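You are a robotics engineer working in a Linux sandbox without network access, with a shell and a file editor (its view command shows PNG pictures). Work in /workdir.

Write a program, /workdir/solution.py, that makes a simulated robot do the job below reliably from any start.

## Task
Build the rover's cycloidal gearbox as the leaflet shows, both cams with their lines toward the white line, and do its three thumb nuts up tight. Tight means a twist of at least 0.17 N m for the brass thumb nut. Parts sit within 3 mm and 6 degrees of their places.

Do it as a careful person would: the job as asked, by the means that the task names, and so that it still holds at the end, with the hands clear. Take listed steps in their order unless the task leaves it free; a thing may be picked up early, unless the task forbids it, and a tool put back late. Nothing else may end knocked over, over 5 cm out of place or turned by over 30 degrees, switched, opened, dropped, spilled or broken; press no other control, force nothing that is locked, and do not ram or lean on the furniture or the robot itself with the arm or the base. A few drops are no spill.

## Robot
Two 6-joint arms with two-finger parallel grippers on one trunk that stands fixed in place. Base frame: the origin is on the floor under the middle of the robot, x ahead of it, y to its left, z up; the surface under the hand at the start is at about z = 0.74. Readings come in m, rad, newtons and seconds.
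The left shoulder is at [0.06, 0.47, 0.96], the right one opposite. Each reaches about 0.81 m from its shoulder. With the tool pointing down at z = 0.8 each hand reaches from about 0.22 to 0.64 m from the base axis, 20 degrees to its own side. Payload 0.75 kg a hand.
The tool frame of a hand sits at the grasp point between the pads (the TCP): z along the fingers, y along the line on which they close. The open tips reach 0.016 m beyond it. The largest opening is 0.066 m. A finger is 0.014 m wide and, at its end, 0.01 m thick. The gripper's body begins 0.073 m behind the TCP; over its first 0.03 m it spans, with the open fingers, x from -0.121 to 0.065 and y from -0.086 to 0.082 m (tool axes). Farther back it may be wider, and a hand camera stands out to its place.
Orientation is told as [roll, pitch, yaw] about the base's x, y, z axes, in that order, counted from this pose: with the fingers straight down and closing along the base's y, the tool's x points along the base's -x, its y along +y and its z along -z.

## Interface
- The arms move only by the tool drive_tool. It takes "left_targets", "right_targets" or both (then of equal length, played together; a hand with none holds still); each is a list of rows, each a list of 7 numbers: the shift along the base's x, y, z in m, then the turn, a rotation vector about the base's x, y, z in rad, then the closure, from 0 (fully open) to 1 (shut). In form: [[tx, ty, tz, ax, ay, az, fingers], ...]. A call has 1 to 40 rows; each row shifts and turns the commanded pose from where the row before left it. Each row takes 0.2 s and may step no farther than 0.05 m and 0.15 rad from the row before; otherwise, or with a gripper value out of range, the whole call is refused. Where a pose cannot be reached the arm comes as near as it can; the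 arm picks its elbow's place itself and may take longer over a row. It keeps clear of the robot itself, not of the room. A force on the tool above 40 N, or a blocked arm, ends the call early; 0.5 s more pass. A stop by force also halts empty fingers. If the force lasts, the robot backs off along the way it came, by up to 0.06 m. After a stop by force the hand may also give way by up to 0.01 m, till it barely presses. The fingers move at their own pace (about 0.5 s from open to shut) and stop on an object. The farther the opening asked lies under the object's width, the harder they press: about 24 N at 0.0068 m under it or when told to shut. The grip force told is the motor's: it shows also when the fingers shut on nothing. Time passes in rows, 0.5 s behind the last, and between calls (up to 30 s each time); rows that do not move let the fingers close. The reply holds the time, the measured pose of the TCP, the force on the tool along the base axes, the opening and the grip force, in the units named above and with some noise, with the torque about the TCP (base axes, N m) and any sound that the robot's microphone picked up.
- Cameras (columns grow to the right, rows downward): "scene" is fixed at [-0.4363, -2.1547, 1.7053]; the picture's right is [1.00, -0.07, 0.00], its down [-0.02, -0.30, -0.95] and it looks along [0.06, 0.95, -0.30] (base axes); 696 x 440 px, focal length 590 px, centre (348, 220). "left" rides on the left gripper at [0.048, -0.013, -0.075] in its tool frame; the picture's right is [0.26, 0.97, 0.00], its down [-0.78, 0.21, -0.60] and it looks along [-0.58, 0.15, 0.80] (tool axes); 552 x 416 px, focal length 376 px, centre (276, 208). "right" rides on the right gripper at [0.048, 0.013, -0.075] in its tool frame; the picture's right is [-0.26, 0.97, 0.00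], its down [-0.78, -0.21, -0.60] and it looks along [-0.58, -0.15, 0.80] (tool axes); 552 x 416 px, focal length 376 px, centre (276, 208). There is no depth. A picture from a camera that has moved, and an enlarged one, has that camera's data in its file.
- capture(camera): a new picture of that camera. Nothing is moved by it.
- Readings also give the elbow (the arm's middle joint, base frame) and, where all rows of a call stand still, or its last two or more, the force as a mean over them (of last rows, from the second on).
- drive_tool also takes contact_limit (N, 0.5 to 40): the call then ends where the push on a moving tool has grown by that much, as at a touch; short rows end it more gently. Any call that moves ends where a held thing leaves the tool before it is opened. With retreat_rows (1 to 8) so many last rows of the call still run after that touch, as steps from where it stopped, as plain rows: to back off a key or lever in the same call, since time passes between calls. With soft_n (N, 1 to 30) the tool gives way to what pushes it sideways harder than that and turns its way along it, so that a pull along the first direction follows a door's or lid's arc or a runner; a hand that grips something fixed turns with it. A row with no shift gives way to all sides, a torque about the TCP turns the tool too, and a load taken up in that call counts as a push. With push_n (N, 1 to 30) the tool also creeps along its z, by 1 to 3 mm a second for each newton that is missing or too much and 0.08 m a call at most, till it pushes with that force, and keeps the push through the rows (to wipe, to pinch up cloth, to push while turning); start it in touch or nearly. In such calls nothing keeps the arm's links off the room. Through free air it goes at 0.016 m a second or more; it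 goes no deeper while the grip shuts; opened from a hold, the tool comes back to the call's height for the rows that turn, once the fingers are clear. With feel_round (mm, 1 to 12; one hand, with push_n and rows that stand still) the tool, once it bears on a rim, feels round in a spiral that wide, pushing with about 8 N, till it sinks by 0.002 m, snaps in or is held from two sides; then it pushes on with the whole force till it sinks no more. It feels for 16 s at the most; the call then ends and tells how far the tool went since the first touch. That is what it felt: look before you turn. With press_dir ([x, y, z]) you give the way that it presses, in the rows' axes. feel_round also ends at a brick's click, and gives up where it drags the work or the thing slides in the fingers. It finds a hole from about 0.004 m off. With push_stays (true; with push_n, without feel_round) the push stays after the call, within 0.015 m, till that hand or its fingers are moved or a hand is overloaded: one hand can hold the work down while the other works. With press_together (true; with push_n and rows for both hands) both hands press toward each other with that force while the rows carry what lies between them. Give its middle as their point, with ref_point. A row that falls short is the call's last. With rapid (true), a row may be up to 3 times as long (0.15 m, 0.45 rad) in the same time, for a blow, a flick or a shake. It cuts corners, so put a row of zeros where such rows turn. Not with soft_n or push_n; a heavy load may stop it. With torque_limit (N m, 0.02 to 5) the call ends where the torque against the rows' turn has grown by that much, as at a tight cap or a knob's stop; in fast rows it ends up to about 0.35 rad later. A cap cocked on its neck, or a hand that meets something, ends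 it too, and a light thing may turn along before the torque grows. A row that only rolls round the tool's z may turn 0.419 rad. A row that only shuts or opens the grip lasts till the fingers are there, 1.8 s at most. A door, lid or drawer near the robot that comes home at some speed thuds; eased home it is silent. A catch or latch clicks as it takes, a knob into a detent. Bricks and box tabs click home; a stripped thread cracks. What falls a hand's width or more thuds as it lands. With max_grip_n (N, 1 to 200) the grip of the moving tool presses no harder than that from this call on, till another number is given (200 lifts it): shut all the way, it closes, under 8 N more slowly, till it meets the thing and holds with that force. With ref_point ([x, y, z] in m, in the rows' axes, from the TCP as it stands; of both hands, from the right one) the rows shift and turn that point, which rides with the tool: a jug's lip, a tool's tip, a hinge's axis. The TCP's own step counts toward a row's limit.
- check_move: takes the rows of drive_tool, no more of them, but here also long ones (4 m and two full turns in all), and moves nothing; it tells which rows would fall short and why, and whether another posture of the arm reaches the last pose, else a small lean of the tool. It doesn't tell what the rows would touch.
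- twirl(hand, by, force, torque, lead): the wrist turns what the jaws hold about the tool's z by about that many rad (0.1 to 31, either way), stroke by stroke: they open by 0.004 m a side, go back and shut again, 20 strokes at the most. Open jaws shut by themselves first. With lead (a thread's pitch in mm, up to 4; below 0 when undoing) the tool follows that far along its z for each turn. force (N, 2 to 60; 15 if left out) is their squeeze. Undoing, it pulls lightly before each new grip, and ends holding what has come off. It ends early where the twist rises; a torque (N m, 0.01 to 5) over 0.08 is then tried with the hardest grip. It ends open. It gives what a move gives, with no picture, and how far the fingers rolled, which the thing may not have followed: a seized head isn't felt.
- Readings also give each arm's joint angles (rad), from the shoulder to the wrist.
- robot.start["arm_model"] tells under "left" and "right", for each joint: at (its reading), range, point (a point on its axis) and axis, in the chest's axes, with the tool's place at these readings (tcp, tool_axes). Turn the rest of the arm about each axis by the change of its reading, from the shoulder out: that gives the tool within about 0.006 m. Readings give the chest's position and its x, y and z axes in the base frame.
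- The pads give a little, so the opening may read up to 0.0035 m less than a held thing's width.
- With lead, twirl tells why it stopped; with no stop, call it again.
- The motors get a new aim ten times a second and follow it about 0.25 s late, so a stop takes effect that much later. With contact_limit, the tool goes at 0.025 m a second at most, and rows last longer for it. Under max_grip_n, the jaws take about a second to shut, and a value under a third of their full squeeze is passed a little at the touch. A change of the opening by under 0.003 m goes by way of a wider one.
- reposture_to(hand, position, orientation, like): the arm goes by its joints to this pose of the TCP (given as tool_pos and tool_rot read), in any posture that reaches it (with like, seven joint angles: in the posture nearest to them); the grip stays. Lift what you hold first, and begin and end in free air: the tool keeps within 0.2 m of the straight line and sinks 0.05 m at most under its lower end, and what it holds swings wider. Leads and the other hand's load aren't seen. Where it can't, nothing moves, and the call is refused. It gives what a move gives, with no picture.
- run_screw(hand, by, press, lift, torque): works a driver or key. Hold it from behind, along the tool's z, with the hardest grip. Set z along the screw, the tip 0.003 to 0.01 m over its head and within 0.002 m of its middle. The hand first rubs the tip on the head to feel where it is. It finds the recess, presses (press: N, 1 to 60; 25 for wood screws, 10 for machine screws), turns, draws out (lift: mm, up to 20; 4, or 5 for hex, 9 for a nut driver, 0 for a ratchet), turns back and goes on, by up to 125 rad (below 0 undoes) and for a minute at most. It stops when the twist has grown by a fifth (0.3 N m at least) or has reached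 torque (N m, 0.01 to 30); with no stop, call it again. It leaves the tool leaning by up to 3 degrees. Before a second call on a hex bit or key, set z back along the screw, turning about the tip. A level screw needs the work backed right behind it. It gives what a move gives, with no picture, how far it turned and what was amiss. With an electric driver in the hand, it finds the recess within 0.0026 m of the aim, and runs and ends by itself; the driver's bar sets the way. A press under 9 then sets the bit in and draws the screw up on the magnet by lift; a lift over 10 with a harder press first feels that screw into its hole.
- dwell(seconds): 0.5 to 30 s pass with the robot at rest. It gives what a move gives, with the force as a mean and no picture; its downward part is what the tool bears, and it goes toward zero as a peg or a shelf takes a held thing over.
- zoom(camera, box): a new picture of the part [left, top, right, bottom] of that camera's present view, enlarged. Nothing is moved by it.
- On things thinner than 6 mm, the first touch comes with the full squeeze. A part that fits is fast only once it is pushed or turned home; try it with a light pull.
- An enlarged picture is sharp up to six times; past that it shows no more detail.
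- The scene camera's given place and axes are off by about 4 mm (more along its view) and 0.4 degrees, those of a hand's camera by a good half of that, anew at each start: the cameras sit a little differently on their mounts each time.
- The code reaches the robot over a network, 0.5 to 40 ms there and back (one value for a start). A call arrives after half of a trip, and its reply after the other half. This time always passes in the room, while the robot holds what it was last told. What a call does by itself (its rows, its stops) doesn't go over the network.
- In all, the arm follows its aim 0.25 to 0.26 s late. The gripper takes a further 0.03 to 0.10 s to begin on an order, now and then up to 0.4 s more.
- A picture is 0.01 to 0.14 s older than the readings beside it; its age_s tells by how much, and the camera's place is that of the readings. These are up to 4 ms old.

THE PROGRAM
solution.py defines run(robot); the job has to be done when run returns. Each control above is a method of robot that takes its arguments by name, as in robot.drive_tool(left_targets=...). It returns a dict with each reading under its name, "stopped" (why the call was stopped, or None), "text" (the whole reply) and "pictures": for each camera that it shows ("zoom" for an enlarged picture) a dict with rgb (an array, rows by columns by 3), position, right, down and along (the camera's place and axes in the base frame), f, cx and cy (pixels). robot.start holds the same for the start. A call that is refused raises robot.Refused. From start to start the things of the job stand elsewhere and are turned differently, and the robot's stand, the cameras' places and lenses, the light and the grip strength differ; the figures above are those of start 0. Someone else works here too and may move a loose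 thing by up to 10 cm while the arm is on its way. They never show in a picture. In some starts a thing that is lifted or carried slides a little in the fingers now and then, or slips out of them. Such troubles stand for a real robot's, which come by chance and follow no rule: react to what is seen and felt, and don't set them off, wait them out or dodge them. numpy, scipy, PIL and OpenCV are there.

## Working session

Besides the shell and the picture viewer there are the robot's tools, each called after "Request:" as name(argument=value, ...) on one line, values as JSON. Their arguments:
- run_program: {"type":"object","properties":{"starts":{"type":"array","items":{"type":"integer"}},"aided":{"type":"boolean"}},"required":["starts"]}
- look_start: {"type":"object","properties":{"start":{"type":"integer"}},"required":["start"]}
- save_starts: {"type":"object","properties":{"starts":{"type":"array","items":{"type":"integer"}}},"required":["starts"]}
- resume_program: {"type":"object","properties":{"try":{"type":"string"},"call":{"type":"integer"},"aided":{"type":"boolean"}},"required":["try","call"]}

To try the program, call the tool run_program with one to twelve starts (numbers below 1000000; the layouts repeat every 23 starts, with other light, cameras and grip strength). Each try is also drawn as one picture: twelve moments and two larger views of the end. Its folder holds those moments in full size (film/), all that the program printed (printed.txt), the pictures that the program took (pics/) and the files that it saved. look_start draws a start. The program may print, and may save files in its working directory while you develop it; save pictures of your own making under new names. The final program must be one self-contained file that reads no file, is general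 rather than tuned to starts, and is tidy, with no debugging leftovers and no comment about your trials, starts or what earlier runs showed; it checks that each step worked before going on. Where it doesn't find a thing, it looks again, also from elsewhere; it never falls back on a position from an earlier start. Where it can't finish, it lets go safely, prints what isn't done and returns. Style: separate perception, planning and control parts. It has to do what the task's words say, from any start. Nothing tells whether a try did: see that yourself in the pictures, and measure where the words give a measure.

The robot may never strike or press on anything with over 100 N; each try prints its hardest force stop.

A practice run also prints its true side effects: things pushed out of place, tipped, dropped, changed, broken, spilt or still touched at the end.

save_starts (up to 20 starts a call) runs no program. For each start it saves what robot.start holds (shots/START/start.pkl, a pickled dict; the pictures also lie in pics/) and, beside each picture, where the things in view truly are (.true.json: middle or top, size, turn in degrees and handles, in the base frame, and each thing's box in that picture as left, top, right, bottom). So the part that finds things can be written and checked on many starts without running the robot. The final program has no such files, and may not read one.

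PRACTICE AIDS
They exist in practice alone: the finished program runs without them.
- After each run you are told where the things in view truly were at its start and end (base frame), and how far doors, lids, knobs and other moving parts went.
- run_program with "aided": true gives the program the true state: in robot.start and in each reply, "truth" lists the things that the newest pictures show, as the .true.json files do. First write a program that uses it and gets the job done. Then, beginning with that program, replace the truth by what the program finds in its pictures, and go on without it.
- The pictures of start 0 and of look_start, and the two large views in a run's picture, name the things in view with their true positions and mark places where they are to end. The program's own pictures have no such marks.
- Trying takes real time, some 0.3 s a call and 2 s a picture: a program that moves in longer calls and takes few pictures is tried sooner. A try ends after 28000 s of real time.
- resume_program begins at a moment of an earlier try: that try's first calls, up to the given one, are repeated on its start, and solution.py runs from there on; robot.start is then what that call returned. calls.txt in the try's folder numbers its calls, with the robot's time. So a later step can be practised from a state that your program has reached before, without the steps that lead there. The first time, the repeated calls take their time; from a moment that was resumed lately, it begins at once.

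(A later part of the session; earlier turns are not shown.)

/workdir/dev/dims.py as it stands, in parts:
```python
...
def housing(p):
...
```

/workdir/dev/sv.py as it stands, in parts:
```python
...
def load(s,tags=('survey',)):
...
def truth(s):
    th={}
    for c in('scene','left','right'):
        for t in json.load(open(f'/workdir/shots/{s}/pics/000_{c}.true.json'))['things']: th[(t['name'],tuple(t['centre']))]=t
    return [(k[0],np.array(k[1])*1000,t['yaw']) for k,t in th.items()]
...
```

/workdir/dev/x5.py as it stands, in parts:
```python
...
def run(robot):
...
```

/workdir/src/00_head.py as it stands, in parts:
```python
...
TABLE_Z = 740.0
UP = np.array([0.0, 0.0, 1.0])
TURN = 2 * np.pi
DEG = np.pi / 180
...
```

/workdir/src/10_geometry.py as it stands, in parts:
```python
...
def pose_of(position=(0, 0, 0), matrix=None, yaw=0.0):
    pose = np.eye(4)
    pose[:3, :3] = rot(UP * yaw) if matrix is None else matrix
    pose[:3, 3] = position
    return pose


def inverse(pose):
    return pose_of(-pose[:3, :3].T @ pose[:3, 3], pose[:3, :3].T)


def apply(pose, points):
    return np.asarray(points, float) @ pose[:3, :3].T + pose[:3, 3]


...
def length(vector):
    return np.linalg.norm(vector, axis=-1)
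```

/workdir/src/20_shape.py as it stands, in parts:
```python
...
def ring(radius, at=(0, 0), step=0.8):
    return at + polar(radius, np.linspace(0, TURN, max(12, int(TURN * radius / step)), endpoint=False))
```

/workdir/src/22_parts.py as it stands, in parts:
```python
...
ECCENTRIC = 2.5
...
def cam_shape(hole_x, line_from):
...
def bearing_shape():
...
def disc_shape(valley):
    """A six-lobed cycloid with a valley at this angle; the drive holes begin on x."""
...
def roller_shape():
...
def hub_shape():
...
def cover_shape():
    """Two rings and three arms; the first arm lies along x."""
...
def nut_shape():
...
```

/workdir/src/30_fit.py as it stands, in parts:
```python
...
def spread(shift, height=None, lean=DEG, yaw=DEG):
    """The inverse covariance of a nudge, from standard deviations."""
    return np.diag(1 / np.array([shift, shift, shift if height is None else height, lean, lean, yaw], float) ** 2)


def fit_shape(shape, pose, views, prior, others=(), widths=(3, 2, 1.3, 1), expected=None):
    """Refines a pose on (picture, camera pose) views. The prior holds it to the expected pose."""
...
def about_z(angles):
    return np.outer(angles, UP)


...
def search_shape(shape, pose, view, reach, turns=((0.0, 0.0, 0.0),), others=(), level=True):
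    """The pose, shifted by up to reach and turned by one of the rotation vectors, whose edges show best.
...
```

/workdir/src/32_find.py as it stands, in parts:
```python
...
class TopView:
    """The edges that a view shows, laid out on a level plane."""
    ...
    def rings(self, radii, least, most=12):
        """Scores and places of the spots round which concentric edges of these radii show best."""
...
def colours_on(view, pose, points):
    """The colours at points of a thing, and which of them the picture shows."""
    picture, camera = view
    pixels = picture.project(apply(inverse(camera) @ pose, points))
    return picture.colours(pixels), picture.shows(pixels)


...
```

```bash
cd /workdir && cat src/40_linkage.py src/50_arm.py dev/x5.py dev/sv.py dev/det0.py dev/build.py dev/lib.py
```

```text
# ======================================================================================
# Planning: an arm's reach
# ======================================================================================

FINGERS_DOWN = np.diag([-1.0, 1.0, -1.0])
MOVING_JOINTS = [0, 1, 3, 4, 5, 6]
WAIST, SHOULDER, ELBOW, FOREARM, WRIST, ROLL = range(6)
MAX_OPENING = 66.0
MAX_STRETCH = 592.0


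def hand_turn(heading, tilt, roll=0.0):
    """The tool's axes with its tip tilted toward a heading; without roll, the camera is on the low side."""
    return rot(UP * heading) @ rot([0, -tilt, 0]) @ rot(UP * roll) @ FINGERS_DOWN


class Linkage:
    """The arm's kinematics, from the model that the robot tells."""

    def __init__(self, model, chest):
        self.rest = np.array(model["at"])[MOVING_JOINTS]
        self.limits = np.array(model["range"])[MOVING_JOINTS]
        self.points = apply(chest, np.array(model["point"])[MOVING_JOINTS] * 1000)
        axes = np.array(model["axis"])[MOVING_JOINTS] @ chest[:3, :3].T
        self.axes = axes / length(axes)[:, None]
        self.tool = chest @ pose_of(np.array(model["tcp"]) * 1000, rot(rotvec(np.array(model["tool_axes"], float).T)))
        self.shoulder = self.points[SHOULDER]
        self.hand_length = length(self.tool[:3, 3] - self.points[WRIST])

    def forward(self, joints):
        """The tool's pose and its Jacobian."""
        turn, shift, axes, points = np.eye(3), np.zeros(3), np.empty((6, 3)), np.empty((6, 3))
        for k in range(6):
            axes[k], points[k] = turn @ self.axes[k], turn @ self.points[k] + shift
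            turn = turn @ rot(self.axes[k] * (joints[k] - self.rest[k]))
            shift = points[k] - turn @ self.points[k]
        pose = pose_of(shift, turn) @ self.tool
        return pose, np.vstack([np.cross(axes, pose[:3, 3] - points).T, axes.T])

    def solve(self, pose, joints):
        """The joint angles for a pose, found from the given ones on; None where there are none."""
        joints, scale = np.array(joints, float), np.array([1, 1, 1, 200, 200, 200.0])
        for _ in range(30):
            reached, jacobian = self.forward(joints)
            miss, jacobian = difference(pose, reached) * scale, jacobian * scale[:, None]
            if abs(miss).max() < 0.005:
                return joints
            step = np.linalg.solve(jacobian.T @ jacobian + 0.5 * np.eye(6), jacobian.T @ miss)
            joints += step * min(1, 0.4 / abs(step).max())
        return None

    def posture(self, pose, stretch=MAX_STRETCH):
        """Joint angles for a pose with the elbow up, well clear of limits and singular postures; else None."""
        if not 200 < self.stretch(pose) < stretch:
            return None
        joints = np.array([self.rest[WAIST], 0.4, 1.4, 0, 1.2, 0])
        joints[WAIST] += np.sign(self.axes[WAIST, 2]) * wrap(self.bearing(self.wrist(pose)) - self.bearing(self.points[WRIST]))
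        joints[ROLL] = np.sign(self.axes[ROLL] @ self.tool[:3, 2]) * yaw_of(inverse(self.forward(joints)[0]) @ pose)
        joints = self.solve(pose, joints)
        if joints is None:
            return None
        joints[ROLL] = wrap(joints[ROLL])
        within = (joints > self.limits[:, 0] + 0.17) & (joints < self.limits[:, 1] - 0.17)
        return joints if within.all() and joints[WRIST] > 0.35 and abs(joints[FOREARM]) < 1.2 else None

    def wrist(self, pose):
        return pose[:3, 3] - self.hand_length * pose[:3, 2]

    def stretch(self, pose):
        return length(self.wrist(pose) - self.shoulder)

    def bearing(self, point):
        return np.arctan2(point[1] - self.shoulder[1], point[0] - self.shoulder[0])

    def sag(self, joints):
        """How far gravity bends each joint from its command."""
        pose, jacobian = self.forward(joints)
        return -3.6e-5 * (jacobian[2] + np.cross(jacobian[3:].T, -110 * pose[:3, 2])[:, 2])


# ======================================================================================
# Control: one arm
# ======================================================================================

FRICTION_BAND = np.array([5.0, 12.5, 11.0, 3.0, 3.5, 7.0]) / 1000


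class Arm:
    """Moves one soft arm. It keeps track of the command and makes up for sag and joint friction."""

    def __init__(self, robot, side):
        self.robot, self.side, start = robot, side, robot.start
        chest = pose_of(np.array(start["chest position"]) * 1000, rot(rotvec(np.array(start["chest axes"], float).T)))
        self.linkage = Linkage(start["arm_model"][side], chest)
        self.offsets, self.closure = np.zeros(6), 0.0
        self.read(start)
        self.command = self.joints.copy()
        given = start["pictures"][side]
        camera = pose_of(np.array(given["position"]) * 1000, rot(rotvec(np.c_[given["right"], given["down"], given["along"]])))
        self.given_mount = self.mount = inverse(self.tool()) @ camera

    def read(self, reply):
        roll, pitch, yaw = reply[f"{self.side}_tool_rot"]
        turn = rot([0, 0, yaw]) @ rot([0, pitch, 0]) @ rot([roll, 0, 0]) @ FINGERS_DOWN
        angles = np.array(reply[f"{self.side}_joint angles"])[MOVING_JOINTS]
        joints = self.linkage.solve(pose_of(np.array(reply[f"{self.side}_tool_pos"]) * 1000, turn), angles)
        self.joints = angles if joints is None else joints
        self.opening = reply[f"{self.side}_gripper_width"] * 1000
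        self.reply = reply

    def tool(self):
        """Where the tool truly is, as far as calibration tells."""
        return self.linkage.forward(self.joints + self.offsets)[0]

    def look(self):
        """A view: a new picture and the camera's pose. It follows a move, which leaves fresh readings."""
        picture = Picture(self.robot.capture(camera=self.side)["pictures"][self.side])
        picture.mask_fingers(self.opening, self.mount, 3)
        return picture, self.tool() @ self.mount

    def reposture(self, pose):
        """Goes to a pose of the readings; afterwards the command is known exactly."""
        turn = pose[:3, :3] @ FINGERS_DOWN
        angles = [np.arctan2(turn[2, 1], turn[2, 2]), -np.arcsin(turn[2, 0]), np.arctan2(turn[1, 0], turn[0, 0])]
        self.read(self.robot.reposture_to(hand=self.side, position=(pose[:3, 3] / 1000).tolist(), orientation=[float(a) for a in angles]))
        self.command = self.linkage.solve(pose, self.joints)

    def play(self, commands, **options):
        """Sends joint commands, one a row where the step allows it."""
        poses = [self.linkage.forward(joints)[0] for joints in [self.command, *commands]]
        rows = []
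        for step in (difference(b, a) for a, b in zip(poses, poses[1:])):
            count = int(max(length(step[:3]) / 49, length(step[3:]) / 0.148)) + 1
            rows += [[*(step[:3] / 1000 / count).tolist(), *(step[3:] / count).tolist(), float(self.closure)]] * count
        for first in range(0, len(rows), 40):
            self.read(self.robot.drive_tool(**{f"{self.side}_targets": rows[first:first + 40]}, **options))
            if self.reply["stopped"]:
                self.command = self.joints.copy()
                raise Trouble(f"the {self.side} arm was stopped: {self.reply['stopped']}")
        self.command = np.array(commands[-1])

    def follow(self, path, **options):
        """Takes the true joint angles along a path. The command leads by the friction, and lets up at the end."""
        path = np.array([self.joints + self.offsets, *path])
        leads = FRICTION_BAND * np.clip(np.diff(path, axis=0) / 4e-4, -1, 1)
        neutral = [joints - self.offsets - self.linkage.sag(joints) for joints in path]
        commands = [neutral[0] + leads[0], *(neutral[1:] + leads)]
        self.play(commands + [commands[-1], neutral[-1]], **options)

    def line(self, pose, start, speed=40.0):
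        """Joint angles, one set a row, along the straight line from the start angles to a pose."""
        here, path = self.linkage.forward(start)[0], [start]
        step = difference(pose, here)
        count = int(max(length(step[:3]) / speed, length(step[3:]) / 0.13)) + 1
        for share in np.arange(1, count + 1) / count:
            path.append(self.linkage.solve(nudged(here, step * share), path[-1]))
            if path[-1] is None:
                raise Trouble(f"the {self.side} arm cannot reach along a line")
        return path[1:]

    def arc(self, pose, start):
        """Joint angles along the way that the joints take by themselves to a pose, lifted where it would dip."""
        goal = self.linkage.posture(pose, MAX_STRETCH + 8)
        if goal is None:
            raise Trouble(f"the {self.side} arm cannot reach a pose")
        probes = [self.linkage.forward(start + (goal - start) * share)[0] for share in np.linspace(0, 1, 7)]
        steps = np.array([difference(b, a) for a, b in zip(probes, probes[1:])])
        count = int(6 * max(length(steps[:, :3]).max() / 44, length(steps[:, 3:]).max() / 0.135)) + 1
        path = []
        for share in np.arange(1, count + 1) / count:
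            joints = start + (goal - start) * share
            passing = self.linkage.forward(joints)[0]
            dip = (1 - share) * probes[0][2, 3] + share * pose[2, 3] - passing[2, 3]
            lifted = self.linkage.solve(shifted(passing, UP * dip), joints) if dip > 0.1 else None
            path.append(joints if lifted is None else lifted)
        return path

    def travel(self, pose, before=(), after=()):
        """Goes straight through the poses before, swings over to the pose, and goes straight through those after."""
        path = [self.joints + self.offsets]
        for stop in before:
            path += self.line(stop, path[-1])
        path += self.arc(pose, path[-1])
        for stop in after:
            path += self.line(stop, path[-1], 25)
        self.follow(path[1:-1] + [0.25 * path[-2] + 0.75 * path[-1], path[-1]])

    def slide(self, pose, speed=10.0):
        self.follow(self.line(pose, self.joints + self.offsets, speed))

    def set_opening(self, opening):
        self.closure = float(np.clip(1 - opening / MAX_OPENING, 0, 1))
        self.play([self.command] * 2)


import pickle
def view_pose(arm,point,distance,heading,tilt,roll=0.):
    turn=hand_turn(arm.linkage.bearing(point)+heading,tilt,roll)
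    sight=arm.mount[:3,:3]@np.array([0,-.25,1.]);sight/=length(sight)
    return pose_of(point-turn@(arm.mount[:3,3]+sight*distance),turn)
def run(robot):
    arms=[Arm(robot,h) for h in('left','right')];cal=Calibration(arms);out=[]
    home=lambda a:pose_of((290,np.sign(a.linkage.shoulder[1])*440,1030),FINGERS_DOWN)
    def look(a,tag):
        v=a.look();out.append((tag,a.side,a.joints.copy(),a.opening,dict(f=v[0].f,cx=v[0].centre[0]+.5,cy=v[0].centre[1]+.5)));return v
    for a in arms[::-1]: a.reposture(home(a))
    for a in arms:
        for w in(20,66):
            a.set_opening(w);v=look(a,'fing');f=find_fingers(v[0],a.opening,a.mount)
            if f.score>.7: cal.add_fingers(a,f)
            else: print('fingers',f.score)
        seen=0;txt=''
        for d,hd,t,r in((330,0,0,0),(300,0,.25,.9),(300,0,.25,-.9),(240,0,.3,0),(400,.3,.45,0),(230,.5,.4,1.6),(230,-.5,.4,-1.6),(220,0,.65,2.6),(220,0,.65,-2.6),(200,0,.2,0)):
            p=np.array([450,-20,PLATE_Z]) if cal.housing is None else cal.housing[:3,3]
            for extra in np.arange(0,.5,.05):
                T=view_pose(a,p,d,hd,t+extra,r)
                if a.linkage.posture(T,585) is not None: break
            else: txt+=' skip';continue
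            a.travel(T);v=look(a,'cal');f=None
            if seen>=1:
                P=search_shape(HOUSING,cal.housing,v,25 if seen<4 else 8,about_z(np.arange(-2,3)*2*DEG) if seen<4 else [(0,0,0)],level=False)[0]
                f=fit_shape(HOUSING,P,[v],spread(10,10,2*DEG,2*DEG),widths=(4,3,2,2,1.3,1));f=f if f.score>.66 else None
            if f is None: f=find_housing(v);txt+=' *'
            if f:
                txt+=' %.2f(%.1f)'%(f.score,0 if cal.housing is None else length(f.pose[:3,3]-cal.housing[:3,3]));cal.add_housing(a,v[1],f);seen+=1
            else: txt+=' --'
        print(a.side,txt)
        sg=np.sign(a.linkage.shoulder[1])
        for k,y in enumerate((60,240,420)):
            for x in (330,465,600)[::1-2*(k%2)]:
                p=np.array([x,sg*y,TABLE_Z])
                for t in np.arange(-.15,.6,.05):
                    T=view_pose(a,p,330,0,t)
                    if a.linkage.posture(T,575) is not None: break
                a.travel(T);look(a,'survey')
        a.travel(home(a))
    print(np.round(cal.values[:6]*1e3),np.round(cal.values[12:18]*1e3),np.round(cal.values[24:],2))
    pickle.dump((out,cal.values,{k:v for k,v in robot.start.items()}),open('log.pkl','wb'))
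from lib import *
import json,time
class R: pass
def load(s,tags=('survey',)):
    d=f'/workdir/runs/014_start{s}';out,values,start=pickle.load(open(d+'/log.pkl','rb'));r=R();r.start=start
    arms={h:Arm(r,h) for h in('left','right')}
    for n,a in enumerate(arms.values()): a.offsets=values[12*n:][:6];a.mount=nudged(a.given_mount,values[12*n+6:][:6])
    files=[f for f in sorted(glob.glob(d+'/pics/*.png')) if not f.split('/')[-1].startswith('000')];views=[]
    for (tag,side,q,w,meta),f in zip(out,files):
        if tag in tags:
            a=arms[side];a.joints=q;p=Picture({**meta,'rgb':np.array(Image.open(f).convert('RGB'))});p.mask_fingers(w,a.mount,3);views.append((p,a.tool()@a.mount))
    return views,pose_of((*values[24:26],PLATE_Z),yaw=values[26]),arms
def truth(s):
    th={}
    for c in('scene','left','right'):
        for t in json.load(open(f'/workdir/shots/{s}/pics/000_{c}.true.json'))['things']: th[(t['name'],tuple(t['centre']))]=t
    return [(k[0],np.array(k[1])*1000,t['yaw']) for k,t in th.items()]
def ortho(views,z=748,cell=1.):
    x,y=np.meshgrid(np.arange(900,150,-cell),np.arange(620,-620,-cell),indexing='ij');P=np.dstack([x,y,np.full_like(x,z)]);best=np.zeros(x.shape);im=np.zeros(x.shape+(3,),np.uint8);n=np.zeros(x.shape)
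    for p,c in views:
        L=apply(inverse(c),P);u=p.project(L);ok=p.shows(u)&(L[...,2]>20);q=ok/length(L);m=q>best;im[m]=p.colours(u)[m];best[m]=q[m];n+=ok&(length(L)<450)
    return im,n
if __name__=='__main__':
    ims=[]
    for s in map(int,sys.argv[1:]):
        v,H,_=load(s);im,n=ortho(v);im[n==0]//=3;ims.append(im)
    mont(ims,'/workdir/pics/a.png',1,label=False)
from sv import *
def tint_of(kind,pose,view):
    c,ok=colours_on(view,pose,kind.face_points);t,ok2=colours_on(view,pose_of((*pose[:2,3],TABLE_Z)),np.c_[ring(kind.shape.radius+9,step=3),np.zeros(len(ring(kind.shape.radius+9,step=3)))])
    if ok.sum()<20 or ok2.sum()<5: return None
    v=np.log((np.median(c[ok],0)+12)/(np.median(t[ok2],0)+12));return np.array([v[0]-v[1],v[2]-v[1],v[1]])
rows=[]
for s in map(int,sys.argv[1:]):
    views,H,_=load(s);T=truth(s);t0=time.time()
    for n,v in enumerate(views):
        tops={}
        for K in KINDS:
            if K.face not in tops: tops[K.face]=TopView(v,TABLE_Z+K.face,1.0,480)
            for rank,(sc,xy) in enumerate(tops[K.face].rings(K.rings,.12,10)):
                d=min([length(p[:2]-xy) for nm,p,_ in T if nm==K.name],default=99);near=min((length(p[:2]-xy),nm) for nm,p,_ in T)
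                P=pose_of((*xy,TABLE_Z));ti=tint_of(K,P,v)
                if ti is not None: rows.append((s,n,K.name,rank,sc,d,near,xy,ti,length(v[1][:3,3]-P[:3,3])))
    print(s,time.time()-t0,len(T))
pickle.dump(rows,open(f'/tmp/det{sys.argv[1]}.pkl','wb'))
import glob,sys
src=''.join(open(f).read() for f in sorted(glob.glob('/workdir/src/*.py')))
for extra in sys.argv[1:]: src+='\n'+open(extra).read()
open('/workdir/solution.py','w').write(src.rstrip()+'\n')
compile(src,'solution.py','exec');print(len(src.splitlines()),'lines')
import glob,pickle,sys,os
from PIL import Image
sys.path.insert(0,'/workdir/dev')
from mont import mont
for _f in sorted(glob.glob('/workdir/src/*.py')): exec(compile(open(_f).read(),_f,'exec'))
np.set_printoptions(precision=2,suppress=True,linewidth=170)
```

```bash
cd /workdir && ls pics | head -50 && cat shots/0/pics/000_scene.true.json | head -c 2500; cd dev && python sv.py 0 2
```

```text
a.png
b.png
b0.png
b1.png
{"time_s": 0.0, "things": [{"name": "ball bearing", "centre": [0.329, -0.073, 0.744], "size": [0.025, 0.025, 0.008], "yaw": 72.0, "tilt": 0, "foot_top_z": [0.74, 0.748]}, {"name": "orange lobed disc", "centre": [0.398, 0.292, 0.744], "size": [0.058, 0.064, 0.008], "yaw": 38.0, "tilt": 0, "foot_top_z": [0.74, 0.748], "box": [488, 253, 502, 260]}, {"name": "red cam", "centre": [0.395, -0.195, 0.744], "size": [0.017, 0.017, 0.008], "yaw": -34.0, "tilt": 0, "foot_top_z": [0.74, 0.748]}, {"name": "ball bearing", "centre": [0.514, -0.304, 0.744], "size": [0.025, 0.025, 0.008], "yaw": -61.0, "tilt": 0, "foot_top_z": [0.74, 0.748], "box": [574, 313, 581, 318]}, {"name": "blue lobed disc", "centre": [0.49, -0.219, 0.744], "size": [0.064, 0.058, 0.008], "yaw": 167.0, "tilt": 0, "foot_top_z": [0.74, 0.748], "box": [552, 301, 570, 310]},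 {"name": "white roller", "centre": [0.478, 0.301, 0.751], "size": [0.016, 0.016, 0.022], "yaw": 126.0, "tilt": 0, "foot_top_z": [0.74, 0.762]}, {"name": "white roller", "centre": [0.567, 0.367, 0.751], "size": [0.016, 0.016, 0.022], "yaw": 75.0, "tilt": 0, "foot_top_z": [0.74, 0.762]}, {"name": "white roller", "centre": [0.519, 0.246, 0.751], "size": [0.016, 0.016, 0.022], "yaw": -129.0, "tilt": 0, "foot_top_z": [0.74, 0.762]}, {"name": "white roller", "centre": [0.321, 0.126, 0.751], "size": [0.016, 0.016, 0.022], "yaw": 136.0, "tilt": 0, "foot_top_z": [0.74, 0.762]}, {"name": "white roller", "centre": [0.548, 0.123, 0.751], "size": [0.016, 0.016, 0.022], "yaw": -97.0, "tilt": 0, "foot_top_z": [0.74, 0.762]}, {"name": "white roller", "centre": [0.648, 0.239, 0.751], "size": [0.016, 0.016, 0.022], "yaw": 3.0, "tilt": 0, "foot_top_z": [0.74, 0.762]}, {"name": "white roller", "centre": [0.373, 0.077, 0.751], "size": [0.016, 0.016, 0.022], "yaw": -170.0, "tilt": 0, "foot_top_z": [0.74, 0.762]}, {"name": "output hub", "centre": [0.431, 0.158, 0.763], "size": [0.051, 0.051, 0.046], "yaw": -77.0, "tilt": 0, "foot_top_z": [0.74, 0.786], "box": [506, 258, 518, 270]}, {"name": "green gearbox cover", "centre": [0.402, -0.416, 0.744], "size": [0.12, 0.116, 0.008], "yaw": 160.0, "tilt": 0, "foot_top_z": [0.74, 0.748], "box": [542, 323, 580, 342]}, {"name": "brass thumb nut", "centre": [0.607, 0.016, 0.748], "size": [0.025, 0.025, 0.016], "yaw": -168.0, "tilt": 0, "foot_top_z": [0.74, 0.756]}, {"name": "brass thumb nut", "centre": [0.362, 0.18, 0.748], "size": [0.025, 0.025, 0.016], "yaw": 2.0, "tilt": 0, "foot_top_z": [0.74, 0.756]}]}
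```

View /workdir/start0/pics/000_scene.png

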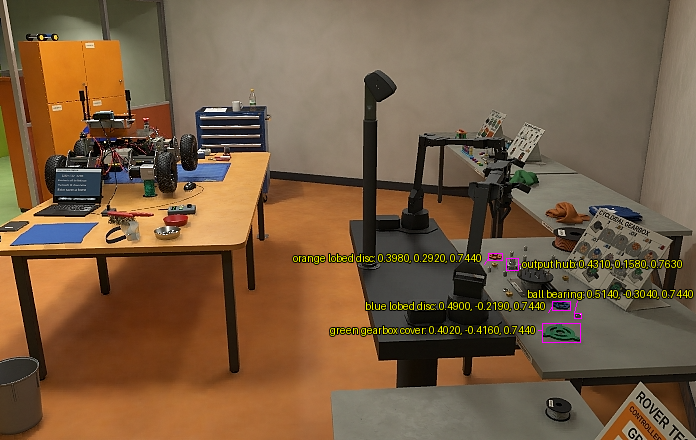

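View /workdir/pics/a.png

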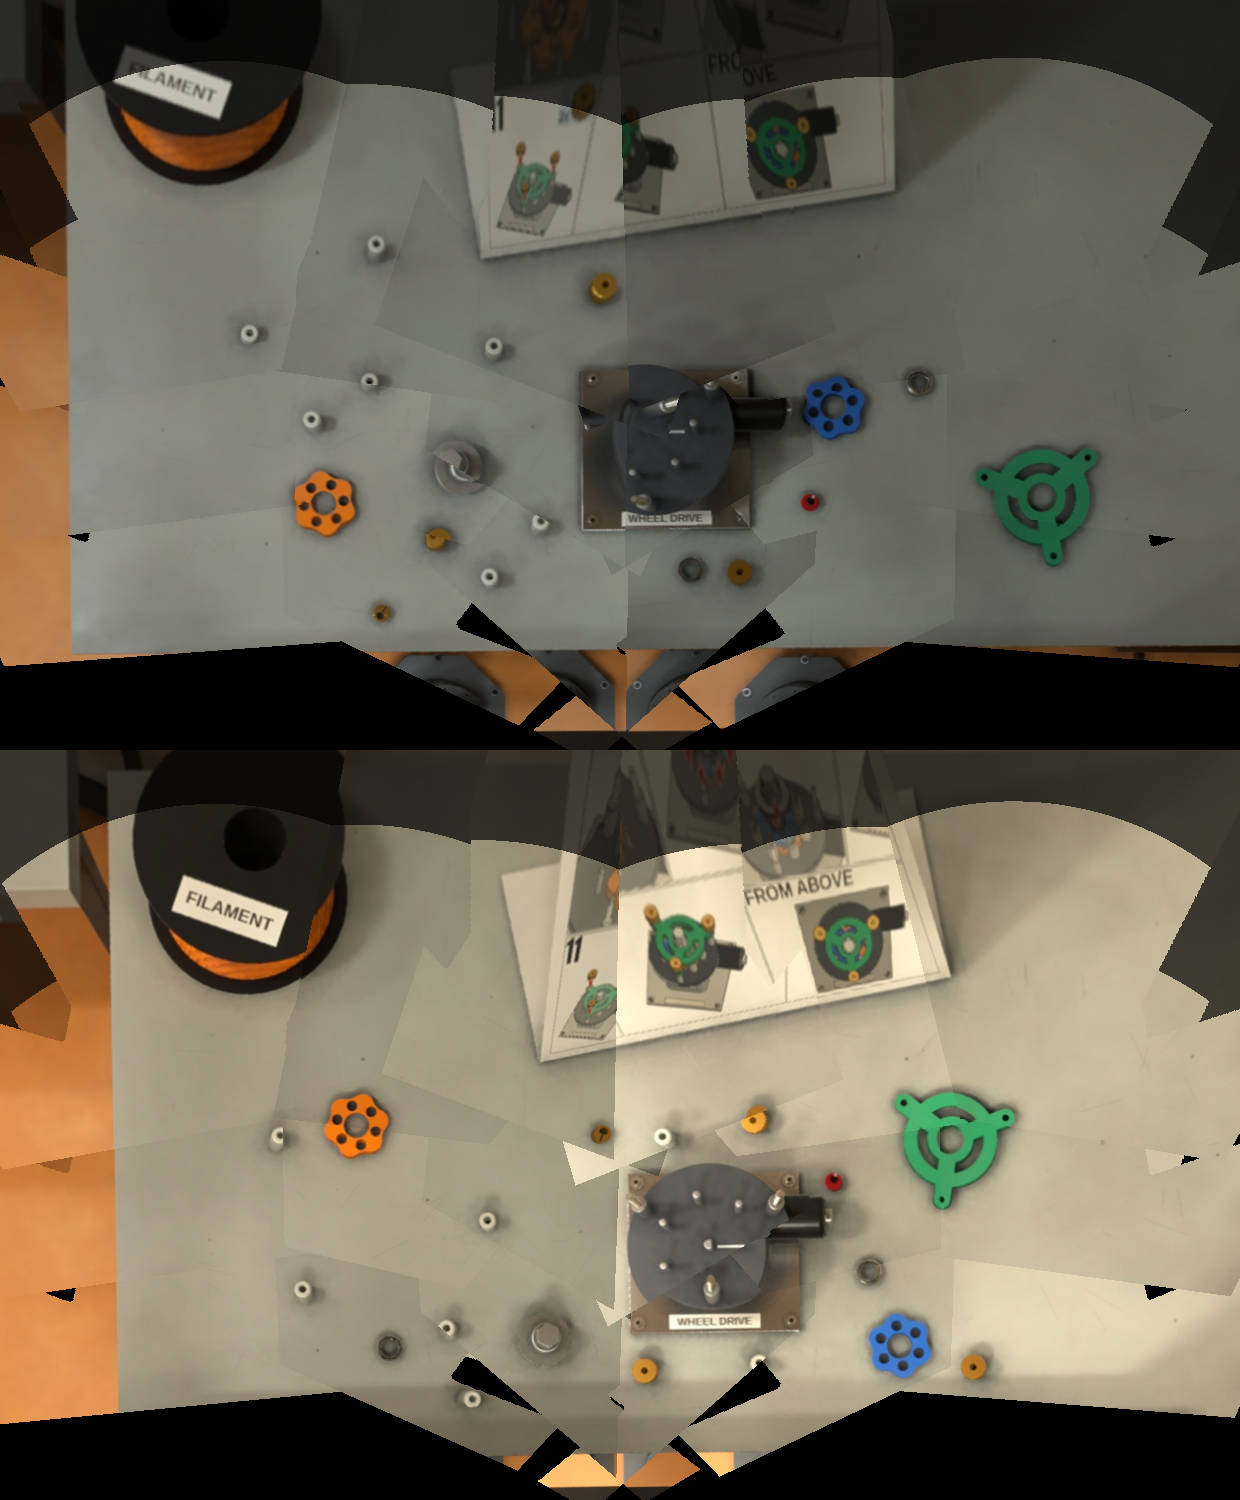

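```bash
cd /workdir && cat > src/24_kinds.py <<'EOF'

@dataclass(eq=False)
class Kind:
    """A kind of part. It looks the same when turned by period (0 if round)."""
    name: str
    count: int
    shape: Shape
    period: float
    face: float         # the height of the face that it is found by
    rings: tuple        # the radii of that face's round edges
    tint: tuple         # that face's log red over green, blue over green and green, all over the table's
    tint_spread: tuple

    def __post_init__(self):
        flat = ndimage.binary_erosion(abs(self.shape.high - self.face) < 0.8, iterations=int(0.6 / self.shape.cell))
        spots = np.c_[self.shape.x[flat], self.shape.y[flat], self.shape.high[flat]]
        self.face_points = spots[np.linspace(0, len(spots) - 1, 150).astype(int)]


GOLD_CAM = Kind("gold cam", 1, cam_shape(-ECCENTRIC, 0.7), TURN, 8, (8.6,), (0.24, -0.6, -0.35), (0.2, 0.42, 0.75))
RED_CAM = Kind("red cam", 1, cam_shape(ECCENTRIC, 5.8), TURN, 8, (8.6,), (1.25, 0.06, -1.3), (0.7, 0.25, 0.8))
BEARING = Kind("ball bearing", 2, bearing_shape(), 0, 8, (8.9, 12.4), (0.04, -0.04, -0.42), (0.14, 0.14, 0.6))
ORANGE_DISC = Kind("orange disc", 1, disc_shape(0.0), TURN / 6, 8, (12.85, 31), (0.52, -1.0, -0.25), (0.33, 0.6, 0.45))
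BLUE_DISC = Kind("blue disc", 1, disc_shape(TURN / 12), TURN / 6, 8, (12.85, 31), (-0.52, 0.52, -0.43), (0.35, 0.3, 0.45))
ROLLER = Kind("roller", 7, roller_shape(), 0, 22, (3.4, 7.7), (0, 0, 0.35), (0.1, 0.1, 0.27))
HUB = Kind("output hub", 1, hub_shape(), TURN / 6, 18.7, (25.3,), (0.01, 0.01, -0.05), (0.12, 0.13, 0.7))
COVER = Kind("cover", 1, cover_shape(), TURN / 3, 8, (14.6, 23.6, 34, 47.1), (-0.78, -0.24, -0.07), (0.48, 0.22, 0.45))
NUT = Kind("thumb nut", 3, nut_shape(), 0, 16, (3.3, 11.5), (0.26, -0.72, -0.15), (0.22, 0.42, 0.7))
KINDS = (GOLD_CAM, RED_CAM, BEARING, ORANGE_DISC, BLUE_DISC, ROLLER, HUB, COVER, NUT)


@dataclass(eq=False)
class Part:
    kind: Kind
    pose: np.ndarray
    score: float = 0.0
    placed: bool = False


EOF
cat > src/34_parts_find.py <<'EOF'
ON_TABLE = spread(10, 0.7, 0.3 * DEG, 20 * DEG)


def has_tint(kind, pose, view):
    """Whether the part's face has its kind's colour, measured against the table round it."""
    around = ring(kind.shape.radius + 9, step=3)
    face, shown = colours_on(view, pose, kind.face_points)
    table, table_shown = colours_on(view, pose, np.c_[around, np.zeros(len(around))])
    if shown.sum() < 20 or table_shown.sum() < 5:
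        return False
    red, green, blue = np.log((np.median(face[shown], 0) + 12) / (np.median(table[table_shown], 0) + 12))
    return (abs(np.array([red - green, blue - green, green]) - kind.tint) < kind.tint_spread).all()


def fit_on_table(kind, pose, view, others, reach, any_yaw=True):
    """The fit of a part that stands on the table within reach of a pose."""
    steps = int(kind.period * kind.shape.radius / (2.5 if kind.period < TURN else 1.2)) if any_yaw else 0
    turns = about_z(np.linspace(0, kind.period, steps, endpoint=False) if steps else [0.0])
    pose = search_shape(kind.shape, pose, view, reach, turns, others)[0]
    return fit_shape(kind.shape, pose, [view], ON_TABLE, others, widths=(2, 1.5, 1.2, 1))


def spot_parts(view, kinds, housing):
    """The parts of these kinds that one view seems to show on the table."""
    tops, found = {face: TopView(view, TABLE_Z + face, 1.0, 480) for face in {kind.face for kind in kinds}}, []
    for kind in kinds:
        for _, xy in tops[kind.face].rings(kind.rings, 0.12, 10):
            pose = pose_of((*xy, TABLE_Z))
            if in_work_area(pose, housing) and not hidden_by_housing(pose, view, housing) and has_tint(kind, pose, view):
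                fit = fit_on_table(kind, pose, view, (), 3)
                if fit.score > 0.45 and has_tint(kind, fit.pose, view):
                    found.append(Part(kind, fit.pose, fit.score))
    return found


def in_work_area(pose, housing):
    x, y = pose[:2, 3] - housing[:2, 3]
    return -215 < x < 300 and abs(y) < 595 and max(abs(x), abs(y)) > 80


def hidden_by_housing(pose, view, housing):
    shares = np.linspace(0, 1, 60)[:, None]
    sight = apply(inverse(housing), pose[:3, 3] + UP * 8 + shares * (view[1][:3, 3] - pose[:3, 3]))
    return ((length(sight[:, :2]) < 68) & (sight[:, 2] < 0)).any()


EOF
cat > dev/t4.py <<'EOF'
from sv import *
for s in map(int,sys.argv[1:]):
    views,H,_=load(s);T=truth(s);t0=time.time();rows=[]
    for n,v in enumerate(views):
        for p in spot_parts(v,KINDS,H): rows.append((n,p.kind.name,p.pose,p.score,length(p.pose[:3,3]-v[1][:3,3])))
    pickle.dump(rows,open(f'/tmp/sp{s}.pkl','wb'));print(s,len(rows),round(time.time()-t0),flush=True)
EOF
cd dev; (OMP_NUM_THREADS=1 python t4.py 0 2 3 5 6 &  OMP_NUM_THREADS=1 python t4.py 7 8 9 10 11; wait)
```

```text
0 131 93
7 166 95
2 133 94
8 133 100
3 152 101
9 142 103
5 129 96
10 151 95
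6 130 81
11 124 89
```

```bash
cd /workdir/dev && cat > t5.py <<'EOF'
from sv import *
from collections import defaultdict
for s in map(int,sys.argv[1:]):
    rows=pickle.load(open(f'/tmp/sp{s}.pkl','rb'));cl=[]
    for n,k,P,sc,d in sorted(rows,key=lambda r:-r[3]):
        for c in cl:
            if c[0]==k and length(c[1][:2,3]-P[:2,3])<7: c[2].append(sc);c[3].append(length(c[1][:2,3]-P[:2,3]));break
        else: cl.append((k,P,[sc],[0]))
    out=[]
    for K in KINDS:
        cs=sorted([c for c in cl if c[0]==K.name],key=lambda c:-sum(np.array(c[2])-.45))
        out.append(K.name[:6]+' '+' '.join(('|' if i==K.count else '')+'%d:%.2f'%(len(c[2]),c[2][0]) for i,c in enumerate(cs) if K.count-2<=i<K.count+2))
    print(s,'; '.join(out))
EOF
python t5.py 0 2 3 5 6 7 8 9 10 11; cat > t6.py <<'EOF'
from sv import *
import cProfile,pstats
views,H,_=load(0)
cProfile.run('for v in views[:5]: spot_parts(v,KINDS,H)','/tmp/p');pstats.Stats('/tmp/p').sort_stats('cumtime').print_stats(14)
EOF
python t6.py | tail -20 | cut -c1-130
```

```text
0 gold c 2:0.94 |3:0.64 3:0.54; red ca 4:0.92; ball b 5:0.83 2:0.82 |1:0.68 1:0.64; orange 4:0.94; blue d 5:0.97 |1:0.45; roller 3:0.81 2:0.83; output 4:0.84 |1:0.68 2:0.55; cover 3:0.98; thumb  3:0.92 3:0.96 |2:0.74 1:0.63
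2 gold c 7:0.96 |2:0.64 1:0.65; red ca 4:0.96; ball b 2:0.77 3:0.86 |5:0.57 4:0.56; orange 6:0.98 |1:0.53; blue d 2:0.95; roller 1:0.82 1:0.78 |1:0.74 1:0.66; output 3:0.62 |1:0.77 1:0.56; cover 5:0.97; thumb  2:0.95 4:0.77 |2:0.73 1:0.86
3 gold c 5:1.00 |3:0.55 2:0.54; red ca 2:0.92; ball b 5:0.90 2:0.77 |3:0.65 4:0.62; orange 5:0.97; blue d 3:0.98; roller 3:0.86 3:0.86 |2:0.76 1:0.75; output 4:0.88 |1:0.71 1:0.63; cover 5:0.99; thumb  2:0.94 2:0.90 |4:0.66 3:0.79
5 gold c 2:1.00 |2:0.52 1:0.51; red ca 6:0.98; ball b 5:0.86 4:0.90 |3:0.56 1:0.71; orange 7:0.97 |1:0.48; blue d 6:0.97 |1:0.52; roller 2:0.81 2:0.78; output 4:0.79 |2:0.61 1:0.59; cover 4:0.98; thumb  4:0.92 2:0.92 |1:0.89 2:0.70
6 gold c 5:0.99 |1:0.49; red ca 1:0.96; ball b 4:0.95 4:0.90 |1:0.75 4:0.64; orange 2:0.93; blue d 7:0.98 |1:0.50 1:0.48; roller 1:0.86 1:0.83 |1:0.79 1:0.59; output 9:0.89 |2:0.66 1:0.68; cover 4:0.96; thumb  2:0.86 1:0.82 |1:0.70 1:0.68
7 gold c 9:0.99 |2:0.56 2:0.56; red ca 4:0.97; ball b 6:0.87 2:0.85 |6:0.63 1:0.86; orange 1:0.95; blue d 1:0.92; roller 2:0.82 2:0.82 |1:0.84 1:0.81; output 8:0.84 |3:0.55 2:0.61; cover 4:0.98; thumb  6:0.75 2:0.93 |2:0.99 2:0.70
8 gold c 2:0.95 |2:0.54 1:0.54; red ca 3:1.00; ball b 2:0.78 1:0.70 |1:0.68 1:0.61; orange 5:0.95; blue d 2:0.97 |1:0.49 1:0.47; roller 2:0.86 2:0.82 |2:0.76 1:0.81; output 4:0.78 |2:0.58 2:0.54; cover 6:0.99; thumb  4:0.91 3:0.96 |1:0.89 1:0.88
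9 gold c 3:0.94 |3:0.63 1:0.61; red ca 4:0.95; ball b 7:0.85 6:0.92 |1:0.76 1:0.70; orange 4:1.00; blue d 3:0.98 |2:0.97 1:0.54; roller 2:0.84 1:0.82 |1:0.76 1:0.64; output 3:0.88 |2:0.59 1:0.66; cover 5:0.97; thumb  4:0.93 3:0.92 |3:0.72 2:0.88
10 gold c 2:1.00 |1:0.65 1:0.60; red ca 7:0.97; ball b 5:0.88 4:0.90 |5:0.57 1:0.60; orange 5:0.99 |1:0.46; blue d 5:0.97 |1:0.96 1:0.55; roller 4:0.85 3:0.81; output 3:0.74 |2:0.73 1:0.71; cover 3:0.98; thumb  3:0.90 2:0.81 |1:0.89 1:0.86
11 gold c 3:0.97 |1:0.62 1:0.57; red ca 9:0.98; ball b 6:0.95 4:0.85 |3:0.58 1:0.71; orange 1:0.88; blue d 5:0.97; roller 1:0.81 1:0.70 |1:0.69 1:0.60; output 5:0.75 |2:0.55 1:0.55; cover 5:0.99; thumb  2:0.89 2:0.94 |2:0.95 3:0.73
   Ordered by: cumulative time
   List reduced from 214 to 14 due to restriction <14>

   ncalls  tottime  percall  cumtime  percall filename:lineno(function)
        1    0.000    0.000   30.742   30.742 {built-in method builtins.exec}
        1    0.013    0.013   30.742   30.742 <string>:1(<module>)
        5    0.015    0.003   30.728    6.146 /workdir/src/34_parts_find.py:23(spot_parts)
       94    0.003    0.000   23.795    0.253 /workdir/src/34_parts_find.py:15(fit_on_table)
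       94    0.708    0.008   21.383    0.227 /workdir/src/30_fit.py:158(search_shape)
       94    3.463    0.037   16.775    0.178 /workdir/src/30_fit.py:42(edge_maps)
    16361    0.094    0.000   13.204    0.001 /workdir/src/10_geometry.py:58(length)
    32273   12.376    0.000   12.376    0.000 {method 'reduce' of 'numpy.ufunc' objects}
      998    0.102    0.000    4.238    0.004 /workdir/src/30_fit.py:64(__init__)
       45    0.096    0.002    3.910    0.087 /workdir/src/32_find.py:26(rings)
      135    0.039    0.000    3.234    0.024 {built-in method builtins.sum}
      225    0.001    0.000    3.182    0.014 /workdir/src/32_find.py:32(<genexpr>)
      135    3.180    0.024    3.180    0.024 {filter2D}
```

```bash
cd /workdir/dev && cat > t7.py <<'EOF'
from sv import *
for s in map(int,sys.argv[1:]):
    rows=pickle.load(open(f'/tmp/sp{s}.pkl','rb'));T=truth(s);print('start',s)
    for name,tn in(('blue disc','blue lobed disc'),('cover','green gearbox cover'),('orange disc','orange lobed disc'),('red cam','red cam')):
        rs=[r for r in rows if r[1]==name and r[3]>.85];t=[p for n,p,_ in T if n==tn]
        if not rs: continue
        ref=t[0][:2] if t and name!='cover' else np.median([r[2][:2,3] for r in rs],0)
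        print('  ',name,np.round(ref),' '.join('v%d(%.1f,%.1f,z%.1f,d%d)'%(r[0],*(r[2][:2,3]-ref),r[2][2,3]-740,r[4]) for r in rs))
EOF
python t7.py 9 10 7
```

```text
start 9
   blue disc [ 403. -229.] v0(0.8,-6.1,z0.6,d488) v9(-0.2,-0.4,z-0.0,d367) v13(-1.9,-0.1,z0.2,d316) v14(-1.0,1.0,z-0.1,d353) v16(-2.5,0.1,z0.2,d360)
   cover [ 505. -291.] v12(-0.4,-1.2,z0.0,d311) v13(0.0,0.0,z0.4,d340) v14(1.1,1.1,z-0.1,d406) v15(0.3,1.0,z-0.3,d424) v16(-0.5,-0.1,z0.1,d355)
   orange disc [525. 405.] v4(-0.8,1.7,z0.4,d378) v6(0.8,0.4,z0.0,d421) v7(-0.3,0.8,z0.6,d347) v8(-1.8,0.9,z0.6,d321)
   red cam [ 608. -127.] v11(0.4,0.3,z-0.4,d322) v13(0.2,2.1,z-0.2,d406)
start 10
   blue disc [ 466. -206.] v0(1.5,-1.2,z0.2,d489) v9(1.1,2.7,z0.7,d390) v10(0.2,3.2,z1.0,d336) v13(1.0,5.2,z1.0,d332) v14(2.2,4.7,z0.4,d389) v16(1.8,7.5,z0.1,d384)
   cover [ 662. -356.] v12(-1.1,-1.1,z2.0,d366) v16(1.5,0.0,z1.5,d422) v17(0.0,0.5,z2.4,d353)
   orange disc [481. 191.] v0(-1.3,4.0,z0.2,d393) v1(-2.5,4.5,z0.6,d337) v4(-3.4,3.3,z0.5,d334) v5(-1.7,2.7,z-0.0,d398) v9(-0.0,7.3,z0.1,d491)
   red cam [ 561. -203.] v10(1.3,2.5,z-0.3,d376) v11(-0.0,3.8,z-0.2,d305) v12(0.3,5.9,z-0.5,d322) v13(1.9,5.2,z-0.1,d369) v14(3.3,4.8,z-0.2,d450)
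start 7
   blue disc [ 261. -166.] v14(1.4,2.0,z0.9,d335)
   cover [ 446. -452.] v13(-0.1,-0.8,z0.8,d382) v14(1.1,0.2,z0.6,d418) v15(0.1,0.7,z1.3,d377) v16(-0.7,-0.2,z2.0,d328)
   orange disc [249. 114.] v5(0.7,-0.3,z0.4,d354)
   red cam [ 456. -286.] v13(3.2,2.0,z-0.3,d329) v14(4.7,2.8,z-0.3,d382) v15(3.9,3.8,z-0.2,d401) v16(2.8,2.6,z-0.1,d346)
```

```bash
cd /workdir && head -5 runs/014_start0/calls.txt | cut -c1-200; tail -2 runs/014_start0/calls.txt | cut -c1-200; ls runs/014_start0/pics | head -8; cd dev; python -c "
from sv import *
v,H,a=load(0)
L=a['left'].linkage;print(L.limits,L.points,L.axes,L.hand_length,L.rest,sep='\n');print(a['left'].mount)
"
```

```text
1 1.9 s reposture_to
2 3.4 s reposture_to
3 4.9 s drive_tool
4 5.0 s capture
5 6.4 s drive_tool
89 169.3 s capture
90 172.3 s drive_tool
000_left.json
000_left.png
000_right.json
000_right.png
000_scene.json
000_scene.png
004_left.json
004_left.png
[[-3.05  3.05]
 [-1.82  1.22]
 [ 0.03  3.11]
 [-3.05  3.05]
 [-1.83  2.2 ]
 [-3.05  3.05]]
[[  59.81  470.12  912.  ]
 [  59.81  470.12  960.  ]
 [ 124.13  416.65 1254.2 ]
 [ 277.58  289.11 1268.7 ]
 [ 354.21  225.34 1276.  ]
 [ 352.51  226.74 1171.3 ]]
[[ 0.    0.   -1.  ]
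 [ 0.64  0.77  0.  ]
 [ 0.64  0.77  0.  ]
 [-0.77  0.64 -0.07]
 [ 0.64  0.77 -0.  ]
 [ 0.02 -0.01  1.  ]]
199.7425593107288
[0.69 0.08 1.42 0.   1.66 0.69]
[[  0.26  -0.78  -0.58  48.3 ]
 [  0.97   0.21   0.16 -13.5 ]
 [ -0.    -0.6    0.8  -75.07]
 [  0.     0.     0.     1.  ]]
```

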